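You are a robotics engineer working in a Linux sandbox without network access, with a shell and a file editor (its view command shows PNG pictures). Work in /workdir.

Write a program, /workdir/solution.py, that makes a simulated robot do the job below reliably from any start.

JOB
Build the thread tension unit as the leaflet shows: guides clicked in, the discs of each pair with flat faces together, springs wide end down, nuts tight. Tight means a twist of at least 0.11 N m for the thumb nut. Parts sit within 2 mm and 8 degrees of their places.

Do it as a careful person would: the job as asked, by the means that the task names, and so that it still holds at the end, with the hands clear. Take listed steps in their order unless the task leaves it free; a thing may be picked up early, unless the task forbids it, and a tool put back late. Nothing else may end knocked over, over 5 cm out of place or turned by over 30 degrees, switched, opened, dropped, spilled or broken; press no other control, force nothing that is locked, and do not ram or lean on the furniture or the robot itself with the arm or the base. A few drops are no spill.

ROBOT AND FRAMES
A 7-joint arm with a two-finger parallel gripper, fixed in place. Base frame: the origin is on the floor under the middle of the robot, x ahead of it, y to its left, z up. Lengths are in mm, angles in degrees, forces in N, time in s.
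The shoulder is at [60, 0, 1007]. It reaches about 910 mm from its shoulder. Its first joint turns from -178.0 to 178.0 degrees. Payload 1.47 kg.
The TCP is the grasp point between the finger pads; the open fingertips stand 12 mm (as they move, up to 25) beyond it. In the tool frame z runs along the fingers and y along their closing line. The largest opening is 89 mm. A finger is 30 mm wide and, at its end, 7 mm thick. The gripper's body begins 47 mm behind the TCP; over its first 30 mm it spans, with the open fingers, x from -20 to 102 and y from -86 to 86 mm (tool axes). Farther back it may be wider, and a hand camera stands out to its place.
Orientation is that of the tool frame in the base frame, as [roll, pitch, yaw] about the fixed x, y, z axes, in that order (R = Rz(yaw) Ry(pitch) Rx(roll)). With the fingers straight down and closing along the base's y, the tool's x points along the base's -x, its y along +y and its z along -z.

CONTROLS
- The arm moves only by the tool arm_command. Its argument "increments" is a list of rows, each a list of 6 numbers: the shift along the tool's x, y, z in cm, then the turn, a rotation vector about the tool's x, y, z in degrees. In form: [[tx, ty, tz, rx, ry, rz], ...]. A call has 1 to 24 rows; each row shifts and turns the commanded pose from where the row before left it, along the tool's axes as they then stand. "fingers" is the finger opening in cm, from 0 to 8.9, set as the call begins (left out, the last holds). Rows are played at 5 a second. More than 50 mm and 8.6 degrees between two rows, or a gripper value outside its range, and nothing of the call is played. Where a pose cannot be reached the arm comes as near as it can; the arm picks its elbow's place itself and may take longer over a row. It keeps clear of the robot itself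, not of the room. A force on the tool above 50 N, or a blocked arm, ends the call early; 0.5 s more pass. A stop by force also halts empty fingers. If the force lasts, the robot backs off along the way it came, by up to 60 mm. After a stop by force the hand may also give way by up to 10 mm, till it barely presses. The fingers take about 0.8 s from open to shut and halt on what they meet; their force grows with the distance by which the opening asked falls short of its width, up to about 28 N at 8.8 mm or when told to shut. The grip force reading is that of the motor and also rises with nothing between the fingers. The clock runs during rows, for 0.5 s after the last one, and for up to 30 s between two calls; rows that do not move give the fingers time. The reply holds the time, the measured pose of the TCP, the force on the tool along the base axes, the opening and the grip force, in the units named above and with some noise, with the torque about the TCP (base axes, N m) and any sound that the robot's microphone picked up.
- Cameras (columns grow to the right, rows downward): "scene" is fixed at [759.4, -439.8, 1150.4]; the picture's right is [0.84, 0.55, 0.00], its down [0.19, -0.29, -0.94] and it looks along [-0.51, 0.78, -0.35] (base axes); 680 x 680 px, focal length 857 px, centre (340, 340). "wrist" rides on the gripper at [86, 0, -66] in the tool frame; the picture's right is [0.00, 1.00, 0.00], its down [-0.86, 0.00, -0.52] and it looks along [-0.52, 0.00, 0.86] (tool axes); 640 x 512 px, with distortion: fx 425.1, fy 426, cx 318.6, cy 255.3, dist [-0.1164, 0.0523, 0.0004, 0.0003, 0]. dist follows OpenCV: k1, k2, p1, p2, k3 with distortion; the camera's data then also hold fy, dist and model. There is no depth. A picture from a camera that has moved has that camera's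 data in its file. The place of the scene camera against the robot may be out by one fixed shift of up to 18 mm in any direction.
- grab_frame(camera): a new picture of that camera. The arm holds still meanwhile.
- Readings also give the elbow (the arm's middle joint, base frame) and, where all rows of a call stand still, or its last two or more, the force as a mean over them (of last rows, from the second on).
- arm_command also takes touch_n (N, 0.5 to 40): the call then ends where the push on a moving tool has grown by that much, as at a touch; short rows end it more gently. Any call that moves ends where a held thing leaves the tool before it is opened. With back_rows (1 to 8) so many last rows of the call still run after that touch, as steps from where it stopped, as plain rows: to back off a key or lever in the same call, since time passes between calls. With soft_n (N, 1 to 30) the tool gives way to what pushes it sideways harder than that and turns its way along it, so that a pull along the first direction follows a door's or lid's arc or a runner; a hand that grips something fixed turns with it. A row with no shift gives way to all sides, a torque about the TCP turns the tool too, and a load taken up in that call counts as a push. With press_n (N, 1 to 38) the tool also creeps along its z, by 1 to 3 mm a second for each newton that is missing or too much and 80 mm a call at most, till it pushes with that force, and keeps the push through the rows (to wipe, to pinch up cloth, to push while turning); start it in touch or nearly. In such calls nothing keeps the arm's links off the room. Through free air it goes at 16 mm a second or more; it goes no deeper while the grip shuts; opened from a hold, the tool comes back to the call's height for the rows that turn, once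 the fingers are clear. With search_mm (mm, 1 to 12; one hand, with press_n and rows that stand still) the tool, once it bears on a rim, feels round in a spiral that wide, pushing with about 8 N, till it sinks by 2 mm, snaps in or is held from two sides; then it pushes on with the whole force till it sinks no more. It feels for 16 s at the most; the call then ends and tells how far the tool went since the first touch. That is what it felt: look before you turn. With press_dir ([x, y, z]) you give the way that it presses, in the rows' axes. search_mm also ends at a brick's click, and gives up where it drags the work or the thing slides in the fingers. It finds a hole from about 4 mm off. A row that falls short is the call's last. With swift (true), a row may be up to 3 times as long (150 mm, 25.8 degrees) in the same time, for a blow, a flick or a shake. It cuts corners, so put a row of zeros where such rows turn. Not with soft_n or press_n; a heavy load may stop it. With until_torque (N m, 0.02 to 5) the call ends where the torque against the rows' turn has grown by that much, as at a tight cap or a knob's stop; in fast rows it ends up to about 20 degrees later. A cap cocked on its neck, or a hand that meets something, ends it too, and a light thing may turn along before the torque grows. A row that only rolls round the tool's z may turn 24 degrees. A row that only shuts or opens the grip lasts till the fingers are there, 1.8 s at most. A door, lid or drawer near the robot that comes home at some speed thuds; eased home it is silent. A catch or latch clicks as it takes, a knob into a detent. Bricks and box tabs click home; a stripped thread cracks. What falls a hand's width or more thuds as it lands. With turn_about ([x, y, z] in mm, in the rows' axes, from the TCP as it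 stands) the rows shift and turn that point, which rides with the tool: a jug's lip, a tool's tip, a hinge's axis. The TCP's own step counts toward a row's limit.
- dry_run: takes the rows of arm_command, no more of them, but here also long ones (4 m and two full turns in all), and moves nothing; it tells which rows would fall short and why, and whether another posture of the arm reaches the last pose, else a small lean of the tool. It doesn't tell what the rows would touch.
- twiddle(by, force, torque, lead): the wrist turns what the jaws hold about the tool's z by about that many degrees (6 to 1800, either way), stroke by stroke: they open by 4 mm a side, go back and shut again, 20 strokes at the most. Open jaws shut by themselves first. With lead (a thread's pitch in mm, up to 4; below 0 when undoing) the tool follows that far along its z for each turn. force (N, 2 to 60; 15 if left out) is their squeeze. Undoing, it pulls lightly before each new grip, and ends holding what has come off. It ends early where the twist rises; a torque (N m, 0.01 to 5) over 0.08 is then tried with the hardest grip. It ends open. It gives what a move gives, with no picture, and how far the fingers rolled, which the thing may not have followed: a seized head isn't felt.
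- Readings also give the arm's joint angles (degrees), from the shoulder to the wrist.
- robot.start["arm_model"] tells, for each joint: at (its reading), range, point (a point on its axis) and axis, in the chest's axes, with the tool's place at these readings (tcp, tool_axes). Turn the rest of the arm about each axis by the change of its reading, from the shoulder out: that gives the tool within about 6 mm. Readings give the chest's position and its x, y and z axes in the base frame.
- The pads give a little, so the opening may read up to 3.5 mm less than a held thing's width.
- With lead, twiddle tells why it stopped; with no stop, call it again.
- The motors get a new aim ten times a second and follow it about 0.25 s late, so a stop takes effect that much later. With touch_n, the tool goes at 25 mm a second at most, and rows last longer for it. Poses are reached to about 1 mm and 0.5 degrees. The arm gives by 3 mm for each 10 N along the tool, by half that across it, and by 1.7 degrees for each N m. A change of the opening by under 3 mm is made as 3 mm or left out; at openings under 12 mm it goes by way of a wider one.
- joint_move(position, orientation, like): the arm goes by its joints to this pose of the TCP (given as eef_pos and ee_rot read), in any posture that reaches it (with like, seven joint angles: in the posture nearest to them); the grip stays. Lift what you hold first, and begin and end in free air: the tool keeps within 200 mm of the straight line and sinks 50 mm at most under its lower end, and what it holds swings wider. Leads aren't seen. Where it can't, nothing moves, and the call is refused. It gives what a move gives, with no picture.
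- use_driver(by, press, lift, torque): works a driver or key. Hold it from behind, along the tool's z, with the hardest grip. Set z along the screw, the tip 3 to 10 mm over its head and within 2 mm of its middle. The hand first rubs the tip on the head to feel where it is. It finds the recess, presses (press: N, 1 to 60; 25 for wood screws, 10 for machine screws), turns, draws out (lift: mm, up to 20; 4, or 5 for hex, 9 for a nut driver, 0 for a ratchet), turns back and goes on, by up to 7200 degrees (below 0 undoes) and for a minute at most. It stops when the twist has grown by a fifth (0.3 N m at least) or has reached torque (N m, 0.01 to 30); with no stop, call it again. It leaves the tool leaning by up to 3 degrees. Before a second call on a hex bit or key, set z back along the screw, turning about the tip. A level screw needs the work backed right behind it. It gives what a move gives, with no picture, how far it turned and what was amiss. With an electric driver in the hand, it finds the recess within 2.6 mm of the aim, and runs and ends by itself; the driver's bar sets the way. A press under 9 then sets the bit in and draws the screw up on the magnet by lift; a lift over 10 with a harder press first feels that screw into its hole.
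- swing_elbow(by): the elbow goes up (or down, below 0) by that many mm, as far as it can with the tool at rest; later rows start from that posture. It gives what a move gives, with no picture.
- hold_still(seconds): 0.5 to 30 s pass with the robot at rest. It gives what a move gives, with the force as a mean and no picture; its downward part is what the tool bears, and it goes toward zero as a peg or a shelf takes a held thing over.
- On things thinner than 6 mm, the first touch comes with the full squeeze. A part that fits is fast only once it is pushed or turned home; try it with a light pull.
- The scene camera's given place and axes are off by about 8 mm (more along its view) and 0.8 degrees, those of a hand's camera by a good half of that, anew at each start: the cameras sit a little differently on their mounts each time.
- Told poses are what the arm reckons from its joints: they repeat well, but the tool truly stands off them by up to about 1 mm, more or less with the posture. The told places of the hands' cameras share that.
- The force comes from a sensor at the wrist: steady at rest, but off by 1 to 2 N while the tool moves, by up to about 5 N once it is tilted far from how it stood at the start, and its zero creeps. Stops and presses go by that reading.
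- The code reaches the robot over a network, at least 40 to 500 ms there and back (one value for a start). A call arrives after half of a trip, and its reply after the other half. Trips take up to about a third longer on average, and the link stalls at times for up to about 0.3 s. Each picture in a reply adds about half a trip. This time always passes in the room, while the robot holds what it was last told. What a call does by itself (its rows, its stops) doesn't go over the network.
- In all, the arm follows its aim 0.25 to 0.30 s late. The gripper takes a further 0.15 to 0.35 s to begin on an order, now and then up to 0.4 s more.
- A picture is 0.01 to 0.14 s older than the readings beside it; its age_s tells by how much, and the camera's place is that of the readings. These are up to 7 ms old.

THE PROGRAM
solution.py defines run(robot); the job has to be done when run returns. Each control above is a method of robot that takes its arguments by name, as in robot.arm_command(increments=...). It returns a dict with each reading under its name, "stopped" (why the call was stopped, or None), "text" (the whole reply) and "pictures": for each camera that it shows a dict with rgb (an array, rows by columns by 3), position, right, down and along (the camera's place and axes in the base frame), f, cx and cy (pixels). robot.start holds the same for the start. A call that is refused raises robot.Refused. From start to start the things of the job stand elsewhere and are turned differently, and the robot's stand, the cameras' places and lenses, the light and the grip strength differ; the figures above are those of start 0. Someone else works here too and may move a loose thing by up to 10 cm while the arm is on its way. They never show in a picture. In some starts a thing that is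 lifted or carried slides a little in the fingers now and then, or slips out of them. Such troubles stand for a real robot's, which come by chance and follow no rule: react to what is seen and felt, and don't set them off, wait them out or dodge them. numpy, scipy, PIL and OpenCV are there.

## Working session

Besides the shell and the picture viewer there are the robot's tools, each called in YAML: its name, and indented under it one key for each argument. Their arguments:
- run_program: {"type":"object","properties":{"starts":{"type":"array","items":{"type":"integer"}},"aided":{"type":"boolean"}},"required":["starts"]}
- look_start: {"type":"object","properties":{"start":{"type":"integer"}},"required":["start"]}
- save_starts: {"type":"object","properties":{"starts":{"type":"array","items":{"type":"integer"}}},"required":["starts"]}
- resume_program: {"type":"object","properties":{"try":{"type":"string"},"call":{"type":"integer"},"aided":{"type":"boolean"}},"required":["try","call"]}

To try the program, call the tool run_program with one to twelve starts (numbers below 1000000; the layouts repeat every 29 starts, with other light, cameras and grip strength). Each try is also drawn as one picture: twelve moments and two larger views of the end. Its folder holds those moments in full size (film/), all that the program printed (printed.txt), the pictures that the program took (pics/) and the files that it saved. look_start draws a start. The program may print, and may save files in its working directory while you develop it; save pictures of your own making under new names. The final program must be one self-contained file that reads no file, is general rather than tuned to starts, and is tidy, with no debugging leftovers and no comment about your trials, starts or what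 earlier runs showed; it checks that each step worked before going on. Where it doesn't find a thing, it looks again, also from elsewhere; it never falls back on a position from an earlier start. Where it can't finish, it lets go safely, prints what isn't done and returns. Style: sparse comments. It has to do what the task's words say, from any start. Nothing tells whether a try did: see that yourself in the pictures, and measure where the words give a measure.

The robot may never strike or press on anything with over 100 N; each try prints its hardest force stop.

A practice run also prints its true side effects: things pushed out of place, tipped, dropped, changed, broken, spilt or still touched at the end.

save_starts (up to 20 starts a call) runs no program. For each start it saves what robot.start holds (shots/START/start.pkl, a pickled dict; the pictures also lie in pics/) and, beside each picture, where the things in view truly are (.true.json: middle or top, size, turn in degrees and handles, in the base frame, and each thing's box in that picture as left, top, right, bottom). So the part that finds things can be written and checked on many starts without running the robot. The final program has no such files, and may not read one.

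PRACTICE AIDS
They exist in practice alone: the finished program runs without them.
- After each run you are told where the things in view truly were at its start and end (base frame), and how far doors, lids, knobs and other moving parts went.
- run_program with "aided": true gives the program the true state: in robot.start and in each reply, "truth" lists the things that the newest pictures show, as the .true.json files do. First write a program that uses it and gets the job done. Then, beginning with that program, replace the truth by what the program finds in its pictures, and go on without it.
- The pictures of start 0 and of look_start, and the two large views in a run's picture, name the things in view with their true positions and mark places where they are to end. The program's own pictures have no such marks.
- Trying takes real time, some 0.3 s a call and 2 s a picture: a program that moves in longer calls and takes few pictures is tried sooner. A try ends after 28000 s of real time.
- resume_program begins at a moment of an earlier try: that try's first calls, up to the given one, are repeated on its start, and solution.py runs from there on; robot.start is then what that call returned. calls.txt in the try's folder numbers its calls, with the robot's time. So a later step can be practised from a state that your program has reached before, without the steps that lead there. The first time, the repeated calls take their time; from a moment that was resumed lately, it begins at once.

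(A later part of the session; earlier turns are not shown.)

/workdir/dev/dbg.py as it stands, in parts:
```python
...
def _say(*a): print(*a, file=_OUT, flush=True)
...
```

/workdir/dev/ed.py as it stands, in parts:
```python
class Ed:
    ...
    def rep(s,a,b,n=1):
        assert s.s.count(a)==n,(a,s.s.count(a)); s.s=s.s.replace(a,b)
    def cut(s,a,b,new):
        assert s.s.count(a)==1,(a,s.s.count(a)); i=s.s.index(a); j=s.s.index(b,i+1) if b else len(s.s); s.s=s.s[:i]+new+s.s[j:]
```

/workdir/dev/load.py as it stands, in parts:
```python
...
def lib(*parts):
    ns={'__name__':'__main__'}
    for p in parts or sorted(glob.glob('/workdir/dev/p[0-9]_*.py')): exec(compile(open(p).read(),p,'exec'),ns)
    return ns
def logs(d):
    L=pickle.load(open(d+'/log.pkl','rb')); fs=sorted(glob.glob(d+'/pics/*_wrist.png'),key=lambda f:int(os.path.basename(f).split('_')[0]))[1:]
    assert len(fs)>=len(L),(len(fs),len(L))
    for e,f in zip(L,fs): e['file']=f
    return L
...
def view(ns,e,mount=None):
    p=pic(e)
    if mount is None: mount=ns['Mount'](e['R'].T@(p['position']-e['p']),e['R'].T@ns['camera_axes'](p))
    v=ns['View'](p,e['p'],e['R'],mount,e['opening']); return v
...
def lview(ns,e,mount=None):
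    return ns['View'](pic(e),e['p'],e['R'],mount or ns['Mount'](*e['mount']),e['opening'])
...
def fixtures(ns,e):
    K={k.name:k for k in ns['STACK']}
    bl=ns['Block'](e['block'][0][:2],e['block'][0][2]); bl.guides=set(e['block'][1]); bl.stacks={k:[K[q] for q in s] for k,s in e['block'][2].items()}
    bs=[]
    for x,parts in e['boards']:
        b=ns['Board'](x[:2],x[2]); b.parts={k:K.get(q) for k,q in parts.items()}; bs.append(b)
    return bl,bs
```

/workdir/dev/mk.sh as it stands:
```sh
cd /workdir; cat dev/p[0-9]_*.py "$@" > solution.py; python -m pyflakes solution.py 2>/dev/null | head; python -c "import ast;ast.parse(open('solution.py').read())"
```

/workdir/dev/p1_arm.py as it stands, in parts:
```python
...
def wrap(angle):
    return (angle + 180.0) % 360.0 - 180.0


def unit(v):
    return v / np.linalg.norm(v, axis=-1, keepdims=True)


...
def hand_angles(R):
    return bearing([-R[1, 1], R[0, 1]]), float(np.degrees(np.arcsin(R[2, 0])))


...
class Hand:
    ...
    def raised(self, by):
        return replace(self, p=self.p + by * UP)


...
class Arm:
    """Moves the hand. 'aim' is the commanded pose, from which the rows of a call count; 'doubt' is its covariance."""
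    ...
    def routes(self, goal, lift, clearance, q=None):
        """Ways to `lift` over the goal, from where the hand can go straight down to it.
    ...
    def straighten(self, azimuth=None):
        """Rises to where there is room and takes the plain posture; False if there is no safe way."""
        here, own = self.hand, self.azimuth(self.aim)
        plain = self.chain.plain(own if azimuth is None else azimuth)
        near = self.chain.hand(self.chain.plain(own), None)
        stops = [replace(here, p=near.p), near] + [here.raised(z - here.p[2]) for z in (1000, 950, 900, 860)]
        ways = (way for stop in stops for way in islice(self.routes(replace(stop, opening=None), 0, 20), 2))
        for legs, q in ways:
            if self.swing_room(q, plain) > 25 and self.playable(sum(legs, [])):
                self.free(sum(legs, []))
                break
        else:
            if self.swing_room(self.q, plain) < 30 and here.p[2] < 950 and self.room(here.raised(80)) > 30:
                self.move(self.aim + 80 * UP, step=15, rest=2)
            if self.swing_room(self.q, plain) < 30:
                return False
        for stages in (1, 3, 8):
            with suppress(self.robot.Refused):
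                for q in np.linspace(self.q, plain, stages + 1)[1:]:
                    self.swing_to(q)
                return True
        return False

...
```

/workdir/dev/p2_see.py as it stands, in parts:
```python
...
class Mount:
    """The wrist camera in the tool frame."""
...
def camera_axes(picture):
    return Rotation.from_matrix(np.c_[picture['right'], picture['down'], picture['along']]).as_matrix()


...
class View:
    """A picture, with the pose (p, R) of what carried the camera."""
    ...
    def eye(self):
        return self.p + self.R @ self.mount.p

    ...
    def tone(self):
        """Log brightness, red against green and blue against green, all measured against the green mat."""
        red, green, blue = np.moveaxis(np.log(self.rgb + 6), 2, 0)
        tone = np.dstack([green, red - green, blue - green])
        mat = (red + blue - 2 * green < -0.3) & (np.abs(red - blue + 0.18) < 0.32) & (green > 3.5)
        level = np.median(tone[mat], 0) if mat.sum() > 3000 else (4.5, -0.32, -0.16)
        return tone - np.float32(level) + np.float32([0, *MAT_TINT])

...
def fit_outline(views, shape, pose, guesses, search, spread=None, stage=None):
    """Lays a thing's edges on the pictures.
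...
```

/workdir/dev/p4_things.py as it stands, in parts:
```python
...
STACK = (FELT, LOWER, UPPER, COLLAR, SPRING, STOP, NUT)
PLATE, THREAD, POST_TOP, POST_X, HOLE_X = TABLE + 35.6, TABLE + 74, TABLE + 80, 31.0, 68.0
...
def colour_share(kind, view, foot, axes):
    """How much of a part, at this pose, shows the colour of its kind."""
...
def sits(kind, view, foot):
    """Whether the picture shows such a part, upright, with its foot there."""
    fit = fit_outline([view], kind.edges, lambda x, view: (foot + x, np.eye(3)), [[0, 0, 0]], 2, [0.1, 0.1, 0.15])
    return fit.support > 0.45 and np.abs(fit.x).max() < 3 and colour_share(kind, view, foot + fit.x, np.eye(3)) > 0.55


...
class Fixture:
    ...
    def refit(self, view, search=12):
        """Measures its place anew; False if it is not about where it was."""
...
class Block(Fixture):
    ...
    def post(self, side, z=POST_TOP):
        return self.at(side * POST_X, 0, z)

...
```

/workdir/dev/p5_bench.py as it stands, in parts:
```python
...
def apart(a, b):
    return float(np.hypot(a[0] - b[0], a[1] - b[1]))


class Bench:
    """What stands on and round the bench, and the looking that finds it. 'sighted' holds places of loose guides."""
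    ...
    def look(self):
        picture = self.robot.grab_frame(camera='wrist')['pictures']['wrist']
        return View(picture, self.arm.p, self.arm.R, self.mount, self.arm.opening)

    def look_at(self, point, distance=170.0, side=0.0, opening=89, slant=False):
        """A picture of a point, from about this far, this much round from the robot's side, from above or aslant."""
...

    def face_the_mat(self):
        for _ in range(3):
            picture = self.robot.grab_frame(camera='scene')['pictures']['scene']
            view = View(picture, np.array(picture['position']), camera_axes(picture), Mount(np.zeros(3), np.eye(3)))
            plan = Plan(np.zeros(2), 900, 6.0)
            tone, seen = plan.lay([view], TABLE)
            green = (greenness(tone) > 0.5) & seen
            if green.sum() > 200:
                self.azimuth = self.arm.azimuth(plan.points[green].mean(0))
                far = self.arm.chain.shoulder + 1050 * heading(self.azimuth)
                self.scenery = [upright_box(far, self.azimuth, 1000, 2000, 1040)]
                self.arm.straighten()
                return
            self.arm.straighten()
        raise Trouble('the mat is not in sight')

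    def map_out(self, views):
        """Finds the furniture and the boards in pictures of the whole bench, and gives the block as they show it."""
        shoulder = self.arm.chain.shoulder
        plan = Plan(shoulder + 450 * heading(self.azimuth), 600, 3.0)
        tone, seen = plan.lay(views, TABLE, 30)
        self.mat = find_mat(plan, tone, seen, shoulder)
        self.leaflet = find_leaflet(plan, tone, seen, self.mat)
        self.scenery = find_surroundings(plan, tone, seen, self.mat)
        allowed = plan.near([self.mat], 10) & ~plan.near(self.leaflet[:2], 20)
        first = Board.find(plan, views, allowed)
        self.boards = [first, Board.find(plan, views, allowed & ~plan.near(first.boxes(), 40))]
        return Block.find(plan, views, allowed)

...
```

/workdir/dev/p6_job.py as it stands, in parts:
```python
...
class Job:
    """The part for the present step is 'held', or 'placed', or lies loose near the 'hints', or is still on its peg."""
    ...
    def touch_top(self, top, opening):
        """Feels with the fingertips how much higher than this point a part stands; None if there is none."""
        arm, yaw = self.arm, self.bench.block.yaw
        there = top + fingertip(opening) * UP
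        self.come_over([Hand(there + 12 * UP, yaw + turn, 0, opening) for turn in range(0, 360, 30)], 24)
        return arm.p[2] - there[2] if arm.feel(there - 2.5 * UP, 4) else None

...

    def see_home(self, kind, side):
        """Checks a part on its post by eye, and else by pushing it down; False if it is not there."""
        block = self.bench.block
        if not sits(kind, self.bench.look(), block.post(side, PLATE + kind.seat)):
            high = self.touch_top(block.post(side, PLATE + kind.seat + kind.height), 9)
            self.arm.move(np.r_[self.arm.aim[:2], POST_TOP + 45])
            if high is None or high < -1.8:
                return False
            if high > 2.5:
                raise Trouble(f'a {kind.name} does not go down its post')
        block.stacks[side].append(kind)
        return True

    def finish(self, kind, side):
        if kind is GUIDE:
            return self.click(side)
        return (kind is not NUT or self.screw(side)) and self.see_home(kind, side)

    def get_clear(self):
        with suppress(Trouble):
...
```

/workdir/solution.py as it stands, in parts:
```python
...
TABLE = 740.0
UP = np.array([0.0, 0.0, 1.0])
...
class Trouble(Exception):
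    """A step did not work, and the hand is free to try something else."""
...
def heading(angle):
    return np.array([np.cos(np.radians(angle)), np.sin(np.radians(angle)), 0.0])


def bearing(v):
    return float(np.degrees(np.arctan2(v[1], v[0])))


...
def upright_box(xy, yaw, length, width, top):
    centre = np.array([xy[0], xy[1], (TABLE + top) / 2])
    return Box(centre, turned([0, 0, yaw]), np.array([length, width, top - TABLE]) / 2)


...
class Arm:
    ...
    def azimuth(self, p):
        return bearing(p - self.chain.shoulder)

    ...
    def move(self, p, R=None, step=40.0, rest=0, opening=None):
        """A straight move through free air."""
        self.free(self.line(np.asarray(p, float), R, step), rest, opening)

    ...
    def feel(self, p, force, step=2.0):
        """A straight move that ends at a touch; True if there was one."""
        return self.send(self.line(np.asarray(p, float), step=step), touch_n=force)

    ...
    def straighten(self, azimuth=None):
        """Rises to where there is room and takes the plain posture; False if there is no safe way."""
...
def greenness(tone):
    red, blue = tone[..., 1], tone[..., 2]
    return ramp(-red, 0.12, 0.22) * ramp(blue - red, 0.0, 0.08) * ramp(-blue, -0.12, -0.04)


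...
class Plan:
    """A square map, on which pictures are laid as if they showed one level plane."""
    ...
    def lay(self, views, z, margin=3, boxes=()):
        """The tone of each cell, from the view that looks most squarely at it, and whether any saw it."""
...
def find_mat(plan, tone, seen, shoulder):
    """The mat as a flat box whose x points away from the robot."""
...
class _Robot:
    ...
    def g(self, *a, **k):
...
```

```bash
cd /workdir && cat > dev/t54.py <<'EOF'
import sys,glob; sys.path.insert(0,'dev')
from load import *
from multiprocessing import Pool
ns=lib(); globals().update({k:v for k,v in ns.items() if k not in ('R','__name__')})
def lev(rgb):
    red,green,blue=np.moveaxis(np.log(rgb+6),2,0); tone=np.dstack([green,red-green,blue-green])
    m=(red+blue-2*green<-0.3)&(np.abs(red-blue+0.18)<0.32)&(green>3.5)
    old=np.median(tone[m],0) if m.sum()>3000 else np.array((4.5,-.32,-.16))
    warmth=red-blue; gr=(red+blue-2*green<-0.27)&(green>3.5)
    counts,edges=np.histogram(warmth[gr],24,(-0.75,0.45)); c=edges[np.convolve(counts,np.ones(3),'same').argmax()]+.025
    m=gr&(np.abs(warmth-c)<0.25)
    new=np.median(tone[m],0) if m.sum()>3000 else np.array((4.5,-.32,-.16))
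    return old,new,m.sum()
def probe(kind,v,foot):
    f=fit_outline([v],kind.edges,lambda x,view:(foot+x,np.eye(3)),[[0,0,0]],2,[.1,.1,.15]); s=unit(v.eye-foot); al=f.x@s
    return f.support,al,np.linalg.norm(f.x-al*s),colour_share(kind,v,foot+f.x,np.eye(3)),np.abs(f.x).max()
def one(d):
    L=logs(d); lv=[]; out=[]
    for i,e in enumerate(L):
        v=lview(ns,e); lv.append(lev(v.rgb))
        if e['name'].startswith('see_home'):
            bl,_=fixtures(ns,e); bl.x=e['block'][0]; side=min((1,-1),key=lambda s:apart(bl.post(s),e['p'])); k=len(bl.stacks[side])
            for off in (0,1):
                if k+off<7: kind=STACK[k+off]; out.append((off,kind.name,d[5:],i,*probe(kind,v,bl.post(side,PLATE+kind.seat))))
            kind=STACK[k]
            out.append((2,kind.name,d[5:],i,*probe(kind,v,bl.post(side,PLATE+kind.seat-5))))
    new=np.array([n for o,n,m in lv]); old=np.array([o for o,n,m in lv])
    return d,np.abs(new-old).max(0),np.abs(new-np.median(new,0)).max(0),min(m for o,n,m in lv),out
ds=sorted(glob.glob('runs/02[349]_*')+glob.glob('runs/03[023]_*')); ds=[d for d in ds if os.path.exists(d+'/log.pkl')]
with Pool(2) as P: res=P.map(one,ds)
pickle.dump(res,open('dev/t54.pkl','wb'))
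print('new-old',np.max([r[1] for r in res],0),'spread',np.max([r[2] for r in res],0),'least px',sorted(r[3] for r in res)[:4])
A=[o for r in res for o in r[4]]
for off,name in ((0,'there'),(1,'absent'),(2,'5 mm high')):
    for kind in STACK:
        X=np.array([o[4:] for o in A if o[0]==off and o[1]==kind.name])
        if not len(X): continue
        ok=(X[:,0]>.45)&(X[:,3]>.55)
        if off==0: print(name,kind.name,len(X),'sup',X[:,0].min().round(2),'along',X[:,1].min().round(1),X[:,1].max().round(1),'across',np.sort(X[:,2])[-3:],'col',X[:,3].min().round(2))
        else: print(name,kind.name,len(X),'pass sup+col',ok.sum(),'least across',np.sort(X[ok,2])[:3],'along',X[ok,1][np.argsort(X[ok,2])][:3])
EOF
time OMP_NUM_THREADS=1 python dev/t54.py
```

```text
new-old [0.01 0.   0.  ] spread [0.47 0.04 0.01] least px [np.int64(28707), np.int64(28898), np.int64(29397), np.int64(33662)]
there felt washer 78 sup 0.64 along -2.2 1.3 across [0.8  0.87 0.99] col 0.8
there lower disc 78 sup 0.64 along -0.5 0.7 across [0.78 0.8  0.8 ] col 0.99
there upper disc 78 sup 0.59 along -1.0 0.8 across [0.86 1.06 1.08] col 0.97
there brass collar 76 sup 0.54 along -1.5 5.7 across [1.03 1.06 1.12] col 0.8
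there cone spring 73 sup 0.48 along -3.3 4.2 across [1.13 1.14 1.16] col 0.93
there stop washer 72 sup 0.54 along -1.3 2.9 across [0.82 0.84 0.99] col 0.8
there thumb nut 72 sup 0.66 along -0.8 2.4 across [0.91 0.96 1.11] col 0.96
absent lower disc 78 pass sup+col 0 least across [] along []
absent upper disc 78 pass sup+col 13 least across [1.29 1.88 2.4 ] along [ 0.69 -2.4   1.54]
absent brass collar 78 pass sup+col 0 least across [] along []
absent cone spring 76 pass sup+col 0 least across [] along []
absent stop washer 73 pass sup+col 0 least across [] along []
absent thumb nut 72 pass sup+col 0 least across [] along []
5 mm high felt washer 78 pass sup+col 78 least across [0.19 0.29 0.33] along [-0.01  0.37  0.28]
5 mm high lower disc 78 pass sup+col 70 least across [0.14 0.38 0.83] along [ 0.03  0.19 -1.91]
5 mm high upper disc 78 pass sup+col 76 least across [0.44 0.51 0.54] along [0.14 0.2  0.17]
5 mm high brass collar 76 pass sup+col 71 least across [1.33 1.37 1.4 ] along [8.86 8.54 6.03]
5 mm high cone spring 73 pass sup+col 72 least across [0.63 0.64 0.67] along [-0.28 -0.33 -0.41]
5 mm high stop washer 72 pass sup+col 56 least across [0.09 0.18 0.19] along [-0.03 -0.05 -0.06]
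5 mm high thumb nut 72 pass sup+col 47 least across [0.21 0.4  0.42] along [ 1.86 -0.08  1.92]
real	1m21.587s
user	2m24.815s
sys	0m4.051s
```

```bash
cd /workdir && python - <<'EOF'
import sys; sys.path.insert(0,'dev')
from ed import Ed
with Ed('p2_see.py') as e:
    e.rep("""        mat = (red + blue - 2 * green < -0.3) & (np.abs(red - blue + 0.18) < 0.32) & (green > 3.5)
""","""        greenish, warmth = (red + blue - 2 * green < -0.27) & (green > 3.5), red - blue
        counts, steps = np.histogram(warmth[greenish], 28, (-0.85, 0.55))
        mat = greenish & (np.abs(warmth - steps[np.convolve(counts, np.ones(3), 'same').argmax()] - 0.025) < 0.25)
""")
with Ed('p4_things.py') as e:
    e.rep("""    \"\"\"Whether the picture shows such a part, upright, with its foot there.\"\"\"
    fit = fit_outline([view], kind.edges, lambda x, view: (foot + x, np.eye(3)), [[0, 0, 0]], 2, [0.1, 0.1, 0.15])
    return fit.support > 0.45 and np.abs(fit.x).max() < 3 and colour_share(kind, view, foot + fit.x, np.eye(3)) > 0.55
""","""    \"\"\"Whether the picture shows such a part, upright, with its foot there; it tells little of the distance.\"\"\"
    fit = fit_outline([view], kind.edges, lambda x, view: (foot + x, np.eye(3)), [[0, 0, 0], [0, 0, 5], [0, 0, 10]], 2,
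                      [0.1, 0.1, 0.15])
    near = np.linalg.norm(np.cross(fit.x, unit(view.eye - foot))) < 1.5 and np.linalg.norm(fit.x) < 8
    return near and fit.support > 0.45 and colour_share(kind, view, foot + fit.x, np.eye(3)) > 0.55
""")
with Ed('p5_bench.py') as e:
    e.cut("    def face_the_mat(self):", "    def map_out(self, views):", '''    def face_the_mat(self):
        """Finds the way to the mat with the scene camera, or else by turning to what the wrist camera sees of it."""
        plan, glances = Plan(np.zeros(2), 900, 6.0), []

        def direction(views):
            tone, seen = plan.lay(views, TABLE)
            green = (greenness(tone) > 0.5) & seen
            return self.arm.azimuth(plan.points[green].mean(0)) if green.sum() > 200 else None

        for _ in range(3):
            picture = self.robot.grab_frame(camera='scene')['pictures']['scene']
            fixed = Mount(np.zeros(3), np.eye(3))
            self.azimuth = direction([View(picture, np.array(picture['position']), camera_axes(picture), fixed)])
            if self.azimuth is not None:
                break
            glances.append(self.look())
            self.azimuth = direction(glances)
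            self.arm.straighten(self.azimuth)
        if self.azimuth is None:
            raise Trouble('the mat is not in sight')
        far = self.arm.chain.shoulder + 1050 * heading(self.azimuth)
        self.scenery = [upright_box(far, self.azimuth, 1000, 2000, 1040)]
        self.arm.straighten()

''')
    e.rep("""        self.mat = find_mat(plan, tone, seen, shoulder)
""","""        self.mat = find_mat(plan, tone, seen, shoulder)
        self.azimuth = self.arm.azimuth(self.mat.centre)
""")
with Ed('p6_job.py') as e:
    e.rep("if arm.feel(there - 2.5 * UP, 4) else None","if arm.feel(there - 6 * UP, 4) else None")
    e.cut("    def see_home(self, kind, side):","    def finish(self, kind, side):",'''    def see_home(self, kind, side):
        """Checks a part on its post by eye, from two sides, and else by pushing it down; False if it is not there."""
        bench, block, seat = self.bench, self.bench.block, PLATE + kind.seat

        def shows(view):
            block.refit(view)
            return sits(kind, view, block.post(side, seat))

        if not (shows(bench.look()) or shows(bench.look_at(block.post(side, seat), side=90, slant=True))):
            high = self.touch_top(block.post(side, seat + kind.height), 9)
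            self.arm.move(np.r_[self.arm.aim[:2], POST_TOP + 45], rest=2)
            if high is not None and high > 2.5:
                raise Trouble(f'a {kind.name} does not go down its post')
            if (high is None or high < -1.3) and not shows(bench.look()):
                return False
        block.stacks[side].append(kind)
        return True

''')
EOF
cat dev/ed.py; sh dev/mk.sh; python dev/lint.py; grep -c "def map_out\|def finish" solution.py
cat > dev/t55.py <<'EOF'
import sys,glob; sys.path.insert(0,'dev')
from load import *
from multiprocessing import Pool
ns=lib(); globals().update({k:v for k,v in ns.items() if k not in ('R','__name__')})
def one(d):
    L=logs(d); out=[]
    for i,e in enumerate(L):
        if e['name'].startswith('see_home'):
            v=lview(ns,e); bl,_=fixtures(ns,e); bl.x=e['block'][0].copy(); side=min((1,-1),key=lambda s:apart(bl.post(s),e['p'])); k=len(bl.stacks[side])
            x0=bl.x.copy(); ok=bl.refit(v); kind=STACK[k]
            out.append((kind.name,d[5:],i,ok,np.abs(bl.x-x0).max(),sits(kind,v,bl.post(side,PLATE+kind.seat)),k<6 and sits(STACK[k+1],v,bl.post(side,PLATE+STACK[k+1].seat)),sits(kind,v,bl.post(side,PLATE+kind.seat-5))))
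    return out
ds=sorted(glob.glob('runs/02[349]_*')+glob.glob('runs/03[023]_*')); ds=[d for d in ds if os.path.exists(d+'/log.pkl')]
with Pool(2) as P: A=sum(P.map(one,ds),[])
for kind in STACK:
    X=np.array([o[3:] for o in A if o[0]==kind.name],float); print(kind.name,len(X),'refit ok',X[:,0].sum(),'moved',X[:,1].max().round(1),'there',X[:,2].sum(),'next(absent)',X[:,3].sum(),'5 high',X[:,4].sum())
print([o[:3] for o in A if not o[5]][:12])
# scene pictures
err=[]
for f in sorted(glob.glob('shots/*/start.pkl')):
    s=pickle.load(open(f,'rb')); p=s['pictures']['scene']; plan=Plan(np.zeros(2),900,6.)
    tone,seen=plan.lay([View(p,np.array(p['position']),camera_axes(p),Mount(np.zeros(3),np.eye(3)))],TABLE); g=(greenness(tone)>.5)&seen
    az=bearing(plan.points[g].mean(0)-[60,0,0]); err.append((int(g.sum()),int(f.split('/')[1]),round(az)))
print(sorted(err)[:5], [e for e in err if e[1] in(86,28)], sorted(set(e[2] for e in err)))
EOF
OMP_NUM_THREADS=1 python dev/t55.py
```

```text
class Ed:
    def __init__(s,p): s.p='/workdir/dev/'+p; s.s=open(s.p).read()
    def __enter__(s): return s
    def __exit__(s,t,*a):
        if t is None: open(s.p,'w').write(s.s)
    def rep(s,a,b,n=1):
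        assert s.s.count(a)==n,(a,s.s.count(a)); s.s=s.s.replace(a,b)
    def cut(s,a,b,new):
        assert s.s.count(a)==1,(a,s.s.count(a)); i=s.s.index(a); j=s.s.index(b,i+1) if b else len(s.s); s.s=s.s[:i]+new+s.s[j:]
unused globals []
unused methods/attrs []
unknown attrs ['LENGTH', 'NAME', 'TOP', 'WIDTH']
long lines []
2
felt washer 78 refit ok 78.0 moved 0.5 there 78.0 next(absent) 0.0 5 high 0.0
lower disc 78 refit ok 78.0 moved 0.5 there 78.0 next(absent) 2.0 5 high 0.0
upper disc 78 refit ok 78.0 moved 0.5 there 78.0 next(absent) 0.0 5 high 7.0
brass collar 76 refit ok 76.0 moved 0.5 there 76.0 next(absent) 0.0 5 high 1.0
cone spring 73 refit ok 73.0 moved 0.5 there 73.0 next(absent) 0.0 5 high 2.0
stop washer 72 refit ok 72.0 moved 1.0 there 72.0 next(absent) 0.0 5 high 0.0
thumb nut 72 refit ok 72.0 moved 1.1 there 72.0 next(absent) 0.0 5 high 0.0
[]
[(3826, 0, 41), (3851, 210, 27), (4070, 38, -16), (4151, 32, 41), (4202, 3, 50)] [(5566, 28, 41), (5003, 86, 46)] [-48, -47, -24, -23, -19, -16, -14, -13, -12, -11, -10, -9, -6, -5, -4, -3, -1, 1, 2, 3, 4, 5, 6, 7, 8, 11, 13, 14, 27, 28, 31, 33, 36, 37, 38, 39, 40, 41, 43, 44, 45, 46, 47, 48, 49, 50, 51, 52, 53, 54, 59, 61, 62]
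```

```bash
cd /workdir && cat > dev/x_blind.py <<'EOF'
_sits2 = sits; _see = Job.see_home; _face = Bench.face_the_mat
def sits(*a):
    r = _sits2(*a); _S['looks'] = _S.get('looks', 9) + 1; _say('   LOOK', _S['looks'], r)
    return r and _S['looks'] > 2
def _see2(self, kind, side):
    _S['looks'] = 0
    return _see(self, kind, side)
Job.see_home = _see2
def _face2(self):
    grab = self.robot.grab_frame
    def blank(camera):
        r = grab(camera=camera)
        if camera == 'scene': r['pictures']['scene']['rgb'] = np.full_like(r['pictures']['scene']['rgb'], 120)
        return r
    self.robot.grab_frame = blank
    _face(self); _say('   AZIMUTH', self.azimuth)
Bench.face_the_mat = _face2
EOF
sh dev/mk.sh dev/dbg.py dev/x_blind.py; cp dev/p[0-9]_*.py dev/bak6/
```

```text
(no output)
```

run_program:
  starts: [86,97]

```text
start 86: the program ran to its end; ended at 1164 s after 624 calls; force stops 0; side effects: none; picture: runs/037_start86/film.png
truly, at the start (base frame, mm): tension block middle [390.0, 423.0, 780.0], turned 42.0 degrees; felt washer middle [285.0, 631.0, 763.0], turned 141.0 degrees; tension disc middle [291.0, 549.0, 760.0], turned 141.0 degrees; tension disc middle [205.0, 618.0, 763.0], turned 141.0 degrees; brass collar middle [328.0, 596.0, 763.0], turned 141.0 degrees; cone spring middle [334.0, 515.0, 768.0], turned 141.0 degrees; stop washer middle [242.0, 665.0, 763.0], turned 141.0 degrees; felt washer middle [505.0, 201.0, 763.0], turned 140.0 degrees; tension disc middle [502.0, 282.0, 760.0], turned 140.0 degrees; tension disc middle [586.0, 211.0, 763.0], turned 140.0 degrees; brass collar middle [463.0, 236.0, 763.0], turned 140.0 degrees; cone spring middle [547.0, 165.0, 768.0], turned 140.0 degrees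; stop washer middle [589.0, 129.0, 763.0], turned 140.0 degrees; thumb nut middle [248.0, 584.0, 768.0], turned 141.0 degrees; thread guide middle [202.0, 477.0, 747.0], turned -16.0 degrees; thumb nut middle [544.0, 246.0, 768.0], turned 140.0 degrees
truly, at the end (base frame, mm): tension block middle [390.0, 423.0, 780.0], turned 42.0 degrees; tension disc middle [412.0, 446.0, 780.0], turned 117.0 degrees; tension disc middle [412.0, 445.0, 785.0], turned 117.0 degrees; brass collar middle [412.0, 446.0, 787.0], turned 132.0 degrees; cone spring middle [412.0, 445.0, 797.0], turned 132.0 degrees; stop washer middle [412.0, 445.0, 806.0], turned 109.0 degrees; tension disc middle [366.0, 404.0, 780.0], turned 176.0 degrees; tension disc middle [366.0, 403.0, 785.0], turned 175.0 degrees; brass collar middle [366.0, 404.0, 787.0], turned 168.0 degrees; cone spring middle [366.0, 404.0, 797.0], turned 156.0 degrees; stop washer middle [366.0, 404.0, 806.0], turned 156.0 degrees; thumb nut middle [412.0, 445.0, 815.0], turned 95.0 degrees; thread guide middle [439.0, 470.0, 781.0], turned 1.0 degrees; thumb nut middle [366.0, 404.0, 815.0], turned 150.0 degrees; thread guide middle [338.0, 379.0, 781.0], turned 107.0 degrees; peg board middle [288.0, 590.0, 754.0], turned -39.0 degrees

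start 97: the program ran to its end; ended at 1123 s after 594 calls; force stops 0; side effects: none; picture: runs/037_start97/film.png
truly, at the start (base frame, mm): tension block middle [550.0, 86.0, 780.0], turned -138.0 degrees; felt washer middle [628.0, 346.0, 763.0], turned 94.0 degrees; tension disc middle [572.0, 287.0, 760.0], turned 94.0 degrees; tension disc middle [565.0, 397.0, 763.0], turned 94.0 degrees; brass collar middle [632.0, 291.0, 763.0], turned 94.0 degrees; cone spring middle [576.0, 232.0, 768.0], turned 94.0 degrees; stop washer middle [625.0, 401.0, 763.0], turned 94.0 degrees; felt washer middle [510.0, -146.0, 763.0], turned 80.0 degrees; tension disc middle [578.0, -102.0, 760.0], turned 80.0 degrees; tension disc middle [559.0, -210.0, 763.0], turned 80.0 degrees; brass collar middle [519.0, -91.0, 763.0], turned 80.0 degrees; cone spring middle [500.0, -200.0, 768.0], turned 80.0 degrees; stop washer middle [490.0, -254.0, 763.0], turned 80.0 degrees; thumb nut middle [569.0, 342.0, 768.0], turned 94.0 degrees; thread guide middle [494.0, 299.0, 747.0], turned 26.0 degrees; thumb nut middle [569.0, -156.0, 768.0], turned 80.0 degrees
truly, at the end (base frame, mm): tension block middle [550.0, 86.0, 780.0], turned -139.0 degrees; tension disc middle [529.0, 64.0, 780.0], turned 87.0 degrees; tension disc middle [528.0, 64.0, 785.0], turned 87.0 degrees; brass collar middle [529.0, 64.0, 787.0], turned 99.0 degrees; cone spring middle [528.0, 64.0, 797.0], turned 99.0 degrees; stop washer middle [528.0, 64.0, 806.0], turned 77.0 degrees; tension disc middle [575.0, 105.0, 780.0], turned 117.0 degrees; tension disc middle [575.0, 105.0, 785.0], turned 117.0 degrees; brass collar middle [575.0, 105.0, 787.0], turned 131.0 degrees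; cone spring middle [575.0, 104.0, 797.0], turned 131.0 degrees; thumb nut middle [528.0, 64.0, 815.0], turned 108.0 degrees; thread guide middle [501.0, 39.0, 781.0], turned 120.0 degrees; thumb nut middle [575.0, 105.0, 815.0], turned 112.0 degrees; thread guide middle [603.0, 129.0, 781.0], turned 107.0 degrees; tension unit leaflet middle [790.0, 182.0, 885.0], turned -98.0 degrees; peg board middle [600.0, 317.0, 754.0], turned -86.0 degrees
```

```bash
cd /workdir; for s in 86 97; do grep "AZIMUTH" runs/037_start$s/trace.txt; grep "LOOK 1" runs/037_start$s/trace.txt | awk '{printf "%s ", substr($3,1,1)}'; echo; grep "LOOK 2" runs/037_start$s/trace.txt | awk '{printf "%s ", substr($3,1,1)}'; echo; grep "LOOK 3" runs/037_start$s/trace.txt | awk '{printf "%s ", substr($3,1,1)}'; echo; grep "   top" runs/037_start$s/trace.txt | awk '{printf "%s ", $2}'; echo; done; python dev/an.py 037 | grep -v "fit recognise\|NOTE lay_out" | cut -c1-160; python dev/an.py 033 | grep -v "fit recognise\|NOTE lay_out\|no clear way" | cut -c1-160 | head -30; ls runs | tail -8
```

```text
   AZIMUTH 53.973010828086515
T T T T T T T T T T T T T T T T 
T T T T T T T T T T T T T T T T 

1.8 1.4 0.8 0.3 0.4 0.2 0.1 0.1 -0.6 -0.4 -0.4 -0.7 -0.4 -0.6 -0.4 -0.5 -0.0 -0.3 
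   AZIMUTH -7.3357378395054385
T T T T T T T T T T T T T T 
T T T T T T T T T T T T T T 

1.5 2.0 0.6 0.9 0.4 0.0 -0.7 -0.5 -0.6 -0.6 -0.9 -0.6 -0.7 -0.5 -0.2 -0.6 
##### 037_start86
  guide 1 57 | pic16 TROUBLE travel there is no clear way for the arm
  guide -1 106 | pic21 TROUBLE travel there is no clear way for the arm
  lower disc 1 226 | pic37 #254 arm {} [411.6, 445.5, 851.6] F [0.3, 0.8, -0.5] w 10.8 stopped in row 2: the held thing left the tool; the commanded pose is now
  lower disc 1 226 | pic37 TROUBLE free the hand met something on its way
  lower disc -1 266 | pic43 #294 arm {} [364.8, 404.0, 863.1] F [-0.3, -0.2, -0.7] w 12.8 stopped in row 3: the held thing left the tool; the commanded pose is 
##### 037_start97
  guide -1 90 | pic19 TROUBLE travel there is no clear way for the arm
  thumb nut -1 538 | pic77 probes 3
##### 033_start100
  guide 1 43 | pic16 REFUSED joint_move it found no way there; nothing moved
  guide 1 43 | pic16 REFUSED joint_move it found no way there; nothing moved
  guide 1 43 | pic16 REFUSED joint_move it found no way there; nothing moved
##### 033_start69
  felt washer -1 150 | pic25 fit measure [-0.33 1.39] 0.42 38
  cone spring -1 309 | pic49 fit measure [-0.02 -0.89] 0.43 44
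##### 033_start73
  guide 1 41 | pic13 REFUSED joint_move it found no way there; nothing moved
##### 033_start81
##### 033_start82
  guide -1 96 | pic19 REFUSED joint_move it found no way there; nothing moved
  guide -1 96 | pic19 REFUSED joint_move it found no way there; nothing moved
  guide -1 96 | pic19 REFUSED joint_move it found no way there; nothing moved
  brass collar 1 255 | pic41 NOTE does not sit 0.9
  brass collar 1 255 | pic42 survey
  brass collar 1 255 | pic49 survey
##### 033_start83
  thumb nut 1 372 | pic58 probes 4
##### 033_start86
   |  TROUBLE face_the_mat the mat is not in sight
##### 033_start97
  cone spring 1 303 | pic47 NOTE does not sit 1.0
033_start73
033_start81
033_start82
033_start83
033_start86
033_start97
037_start86
037_start97
```

```bash
cd /workdir && grep -B3 -A2 REFUSED runs/033_start100/trace.txt | cut -c1-130; grep -B3 -A2 REFUSED runs/033_start82/trace.txt | cut -c1-130; grep -n -i "refus\|joint_move" runs/033_start100/calls.txt runs/033_start82/calls.txt | head -20; sed -n 60,84p runs/033_start100/calls.txt | tr '\n' ';'
```

```text
   fit take_loose [ 473.35 -149.18  124.86   -0.  ] 0.85 153
  #75 arm {'touch_n': 4} [461.7, -131.4, 768.4] F [1.7, 0.3, 0.1] w 25.6  
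   held guide [-2.75  0.   29.95] -40.1 13.6
  REFUSED joint_move it found no way there; nothing moved
  REFUSED joint_move it found no way there; nothing moved
  REFUSED joint_move it found no way there; nothing moved
  #83 arm {} [469.7, 35.3, 838.8] F [1.2, -0.02, -0.31] w 13.6  
#84 pic17 line_up<set_in_hole [469.7  35.3 838.8] [ 60. -40.] w 13.6 t 141 q [113.  11. -59.]
--
   fit take_loose [ 474.04 -149.42  125.49    0.  ] 0.88 154
  #130 arm {'touch_n': 4} [462.0, -132.7, 768.3] F [2.0, 0.7, 0.2] w 25.6  
   held guide [-3.16 -0.   29.37] -40.0 13.6
  REFUSED joint_move it found no way there; nothing moved
  REFUSED joint_move it found no way there; nothing moved
  REFUSED joint_move it found no way there; nothing moved
  dry would fall short: row 2, 3, 4, 5, 6, 7, 8, 9, 10, 11, 12, 13, 14, 15 (row 2: the arm would meet the robot's body; short by 2
  dry would fall short: row 2, 3, 4, 5, 6, 7, 8, 9, 10, 11, 12, 13, 14, 15 (row 2: the arm would meet the robot's body; short by 3
   fit take_loose [523.14 -86.7  113.34  -0.  ] 0.88 154
  #107 arm {'touch_n': 4} [515.3, -67.4, 769.0] F [-0.1, 0.3, 0.0] w 26.1  
   held guide [-3.65  0.   30.21] -39.7 14.1
  REFUSED joint_move it found no way there; nothing moved
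  REFUSED joint_move it found no way there; nothing moved
  REFUSED joint_move it found no way there; nothing moved
#116 pic20 line_up<set_in_hole [579.8  37.2 839.3] [ 15. -40.] w 14.1 t 190 q [130.  28. -26.]
   fit refit [515.3   84.5  129.92   0.3 ] 0.87 198
runs/033_start100/calls.txt:4:4 6.1 s joint_move
runs/033_start100/calls.txt:91:91 153.5 s joint_move
runs/033_start100/calls.txt:308:308 484.1 s joint_move
runs/033_start82/calls.txt:4:4 5.7 s joint_move
runs/033_start82/calls.txt:68:68 110.4 s joint_move
runs/033_start82/calls.txt:80:80 129.1 s joint_move
runs/033_start82/calls.txt:123:123 203.2 s joint_move
60 101.5 s arm_command;61 103.3 s arm_command;62 105.2 s arm_command;63 106.2 s arm_command;64 106.6 s dry_run;65 107.7 s arm_command;66 112.3 s arm_command;67 113.8 s arm_command;68 114.2 s grab_frame;69 115.2 s dry_run;70 116.6 s arm_command;71 118.8 s arm_command;72 120.8 s arm_command;73 121.1 s grab_frame;74 122.8 s arm_command;75 124.4 s arm_command;76 126.2 s arm_command;77 127.3 s arm_command;78 128.3 s arm_command;79 128.6 s dry_run;80 132.2 s arm_command;81 133.4 s dry_run;82 139.3 s arm_command;83 140.8 s arm_command;84 141.3 s grab_frame;
```

```bash
cd /workdir && python - <<'EOF'
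import sys; sys.path.insert(0,'dev')
from ed import Ed
with Ed('p1_arm.py') as e:
    e.rep("""        stops = [replace(here, p=near.p), near] + [here.raised(z - here.p[2]) for z in (1000, 950, 900, 860)]
""","""        stops = [replace(near, yaw=own + wrap(here.yaw - own) * share, tilt=here.tilt * lean)
                 for lean in (0, 0.5) for share in (1, 0.5, 0)]
        stops += [here.raised(z - here.p[2]) for z in (1000, 950, 900, 860)]
""")
    e.rep("self.routes(replace(stop, opening=None), 0, 20)","self.routes(replace(stop, opening=None), 0, 20)")
EOF
cat > dev/x_str.py <<'EOF'


def run(robot):
    arm = Arm(robot, lambda: [upright_box(arm.chain.shoulder, 0, 150, 150, 950)])
    swing = arm.swing_to
    def swing2(q):
        print('swing from', np.round(arm.q), np.round(arm.p), np.round(hand_angles(arm.R)))
        swing(q)
    arm.swing_to = swing2
    print(np.round(arm.q), np.round(hand_angles(arm.R)))
    print(arm.straighten(), np.round(arm.q), arm.opening)
EOF
sh dev/mk.sh dev/x_str.py
```

```text
(no output)
```

resume_program:
  try: "033_start100"
  call: 78

```text
start 100: the program ran to its end; ended at 134 s after 3 calls; force stops 0; side effects: tu guide0 is still touched; picture: runs/038_start100/film.png
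truly, at the start (base frame, mm): tension block middle [393.0, 32.0, 780.0], turned -14.0 degrees; felt washer middle [405.0, 340.0, 763.0], turned 71.0 degrees; tension disc middle [330.0, 307.0, 760.0], turned 71.0 degrees; tension disc middle [366.0, 412.0, 763.0], turned 71.0 degrees; brass collar middle [387.0, 288.0, 763.0], turned 71.0 degrees; cone spring middle [312.0, 255.0, 768.0], turned 71.0 degrees; stop washer middle [423.0, 392.0, 763.0], turned 71.0 degrees; felt washer middle [295.0, -149.0, 763.0], turned 108.0 degrees; tension disc middle [335.0, -78.0, 760.0], turned 108.0 degrees; tension disc middle [369.0, -183.0, 763.0], turned 108.0 degrees; brass collar middle [278.0, -96.0, 763.0], turned 108.0 degrees; cone spring middle [311.0, -201.0, 768.0], turned 108.0 degrees; stop washer middle [328.0, -254.0, 763.0], turned 108.0 degrees; thumb nut middle [348.0, 360.0, 768.0], turned 71.0 degrees; thread guide middle [515.0, 104.0, 747.0], turned 51.0 degrees; thumb nut middle [352.0, -131.0, 768.0], turned 108.0 degrees
truly, at the end (base frame, mm): tension block middle [393.0, 32.0, 780.0], turned -14.0 degrees; felt washer middle [405.0, 340.0, 763.0], turned 71.0 degrees; tension disc middle [330.0, 307.0, 760.0], turned 71.0 degrees; tension disc middle [366.0, 412.0, 763.0], turned 71.0 degrees; brass collar middle [387.0, 288.0, 763.0], turned 71.0 degrees; cone spring middle [312.0, 255.0, 768.0], turned 71.0 degrees; stop washer middle [423.0, 392.0, 763.0], turned 71.0 degrees; felt washer middle [295.0, -149.0, 763.0], turned 108.0 degrees; tension disc middle [335.0, -78.0, 760.0], turned 108.0 degrees; tension disc middle [369.0, -183.0, 763.0], turned 108.0 degrees; brass collar middle [278.0, -96.0, 763.0], turned 108.0 degrees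; cone spring middle [311.0, -201.0, 768.0], turned 108.0 degrees; stop washer middle [328.0, -254.0, 763.0], turned 108.0 degrees; thumb nut middle [348.0, 360.0, 768.0], turned 71.0 degrees; thread guide middle [405.0, -114.0, 1026.0], turned 2.0 degrees; thumb nut middle [352.0, -131.0, 768.0], turned 108.0 degrees
[-101.  -55.  101.  161.  -21.  -18.   94.] [-55.  50.]
swing from [-44. -24.  22. 124.   9.  79.  29.] [ 408. -114. 1056.] [-55.  -0.]
True [-18. -22.  -0. 124.  -0.  78.   0.] 13.6
```

resume_program:
  try: "033_start82"
  call: 110

```text
start 82: the program ran to its end; ended at 184 s after 3 calls; force stops 0; side effects: tu guide1 is still touched; picture: runs/039_start82/film.png
truly, at the start (base frame, mm): tension block middle [517.0, 86.0, 780.0], turned 130.0 degrees; felt washer middle [579.0, 344.0, 763.0], turned 98.0 degrees; tension disc middle [527.0, 281.0, 760.0], turned 98.0 degrees; tension disc middle [512.0, 390.0, 763.0], turned 98.0 degrees; brass collar middle [586.0, 289.0, 763.0], turned 98.0 degrees; cone spring middle [534.0, 227.0, 768.0], turned 98.0 degrees; stop washer middle [572.0, 398.0, 763.0], turned 98.0 degrees; felt washer middle [585.0, -137.0, 763.0], turned 90.0 degrees; tension disc middle [645.0, -82.0, 760.0], turned 90.0 degrees; tension disc middle [646.0, -192.0, 763.0], turned 90.0 degrees; brass collar middle [585.0, -82.0, 763.0], turned 90.0 degrees; cone spring middle [586.0, -192.0, 768.0], turned 90.0 degrees; stop washer middle [586.0, -247.0, 763.0], turned 90.0 degrees; thumb nut middle [520.0, 336.0, 768.0], turned 98.0 degrees; thread guide middle [643.0, 33.0, 747.0], turned -115.0 degrees; thumb nut middle [645.0, -137.0, 768.0], turned 90.0 degrees
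truly, at the end (base frame, mm): tension block middle [517.0, 86.0, 780.0], turned 130.0 degrees; felt washer middle [579.0, 344.0, 763.0], turned 98.0 degrees; tension disc middle [527.0, 281.0, 760.0], turned 98.0 degrees; tension disc middle [512.0, 390.0, 763.0], turned 98.0 degrees; brass collar middle [586.0, 289.0, 763.0], turned 98.0 degrees; cone spring middle [534.0, 227.0, 768.0], turned 98.0 degrees; stop washer middle [572.0, 398.0, 763.0], turned 98.0 degrees; felt washer middle [585.0, -137.0, 763.0], turned 90.0 degrees; tension disc middle [645.0, -82.0, 760.0], turned 90.0 degrees; tension disc middle [646.0, -192.0, 763.0], turned 90.0 degrees; brass collar middle [585.0, -82.0, 763.0], turned 90.0 degrees; cone spring middle [586.0, -192.0, 768.0], turned 90.0 degrees; stop washer middle [586.0, -247.0, 763.0], turned 90.0 degrees; thumb nut middle [520.0, 336.0, 768.0], turned 98.0 degrees; thread guide middle [472.0, 136.0, 781.0], turned 0.0 degrees; thumb nut middle [645.0, -137.0, 768.0], turned 90.0 degrees
[-97. -51. 108. 144. -10.  13.  98.] [-67.  50.]
swing from [-46. -26.  30. 124.  13.  80.  45.] [ 422.  -54. 1056.] [-66.  -0.]
True [ -8. -22.  -0. 124.   0.  78.  -0.] 14.1
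```

```bash
cd /workdir && sh dev/mk.sh dev/dbg.py; cp dev/p[0-9]_*.py dev/bak6/; python - <<'EOF'
import sys,glob; sys.path.insert(0,'dev')
from load import *
rows=[]
for s in range(200,259):
    im=cv2.imread(f'shots/{s}/pics/000_wrist.png')[...,::-1].astype(np.float32); g=im.mean(2)
    hp=np.abs(g-cv2.GaussianBlur(g,(0,0),1.0)); noise=np.median(hp)
    sm=cv2.GaussianBlur(g,(0,0),.6); e1=np.hypot(*np.gradient(sm)); e2=np.hypot(*np.gradient(cv2.GaussianBlur(g,(0,0),2)))
    sharp=np.percentile(e1,99.7)/np.percentile(e2,99.7)
    r,gg,b=np.moveaxis(np.log(cv2.GaussianBlur(im,(0,0),.7)+6),2,0); m=(r+b-2*gg<-.3)&(gg>3.5)
    rows.append((s,noise,sharp,np.median((r-b)[m]),np.median(gg[m]),(im.max(2)>250).mean()))
R=np.array(rows)
for k,n in enumerate(('noise','sharp','warm','bright','clipped'),1):
    o=R[np.argsort(R[:,k])]; print(n,[(int(a[0]),round(float(a[k]),2)) for a in [*o[:3],*o[-3:]]])
EOF
```

```text
noise [(206, 0.61), (245, 0.64), (210, 0.65), (200, 1.8), (213, 1.82), (207, 1.84)]
sharp [(211, 1.74), (243, 1.82), (234, 1.84), (246, 2.48), (256, 2.5), (214, 2.55)]
warm [(233, -0.31), (217, -0.3), (240, -0.3), (242, -0.02), (245, 0.02), (220, 0.07)]
bright [(212, 4.27), (245, 4.31), (220, 4.41), (257, 4.83), (246, 4.88), (217, 4.9)]
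clipped [(203, 0.0), (212, 0.0), (211, 0.0), (255, 0.0), (254, 0.01), (241, 0.04)]
```

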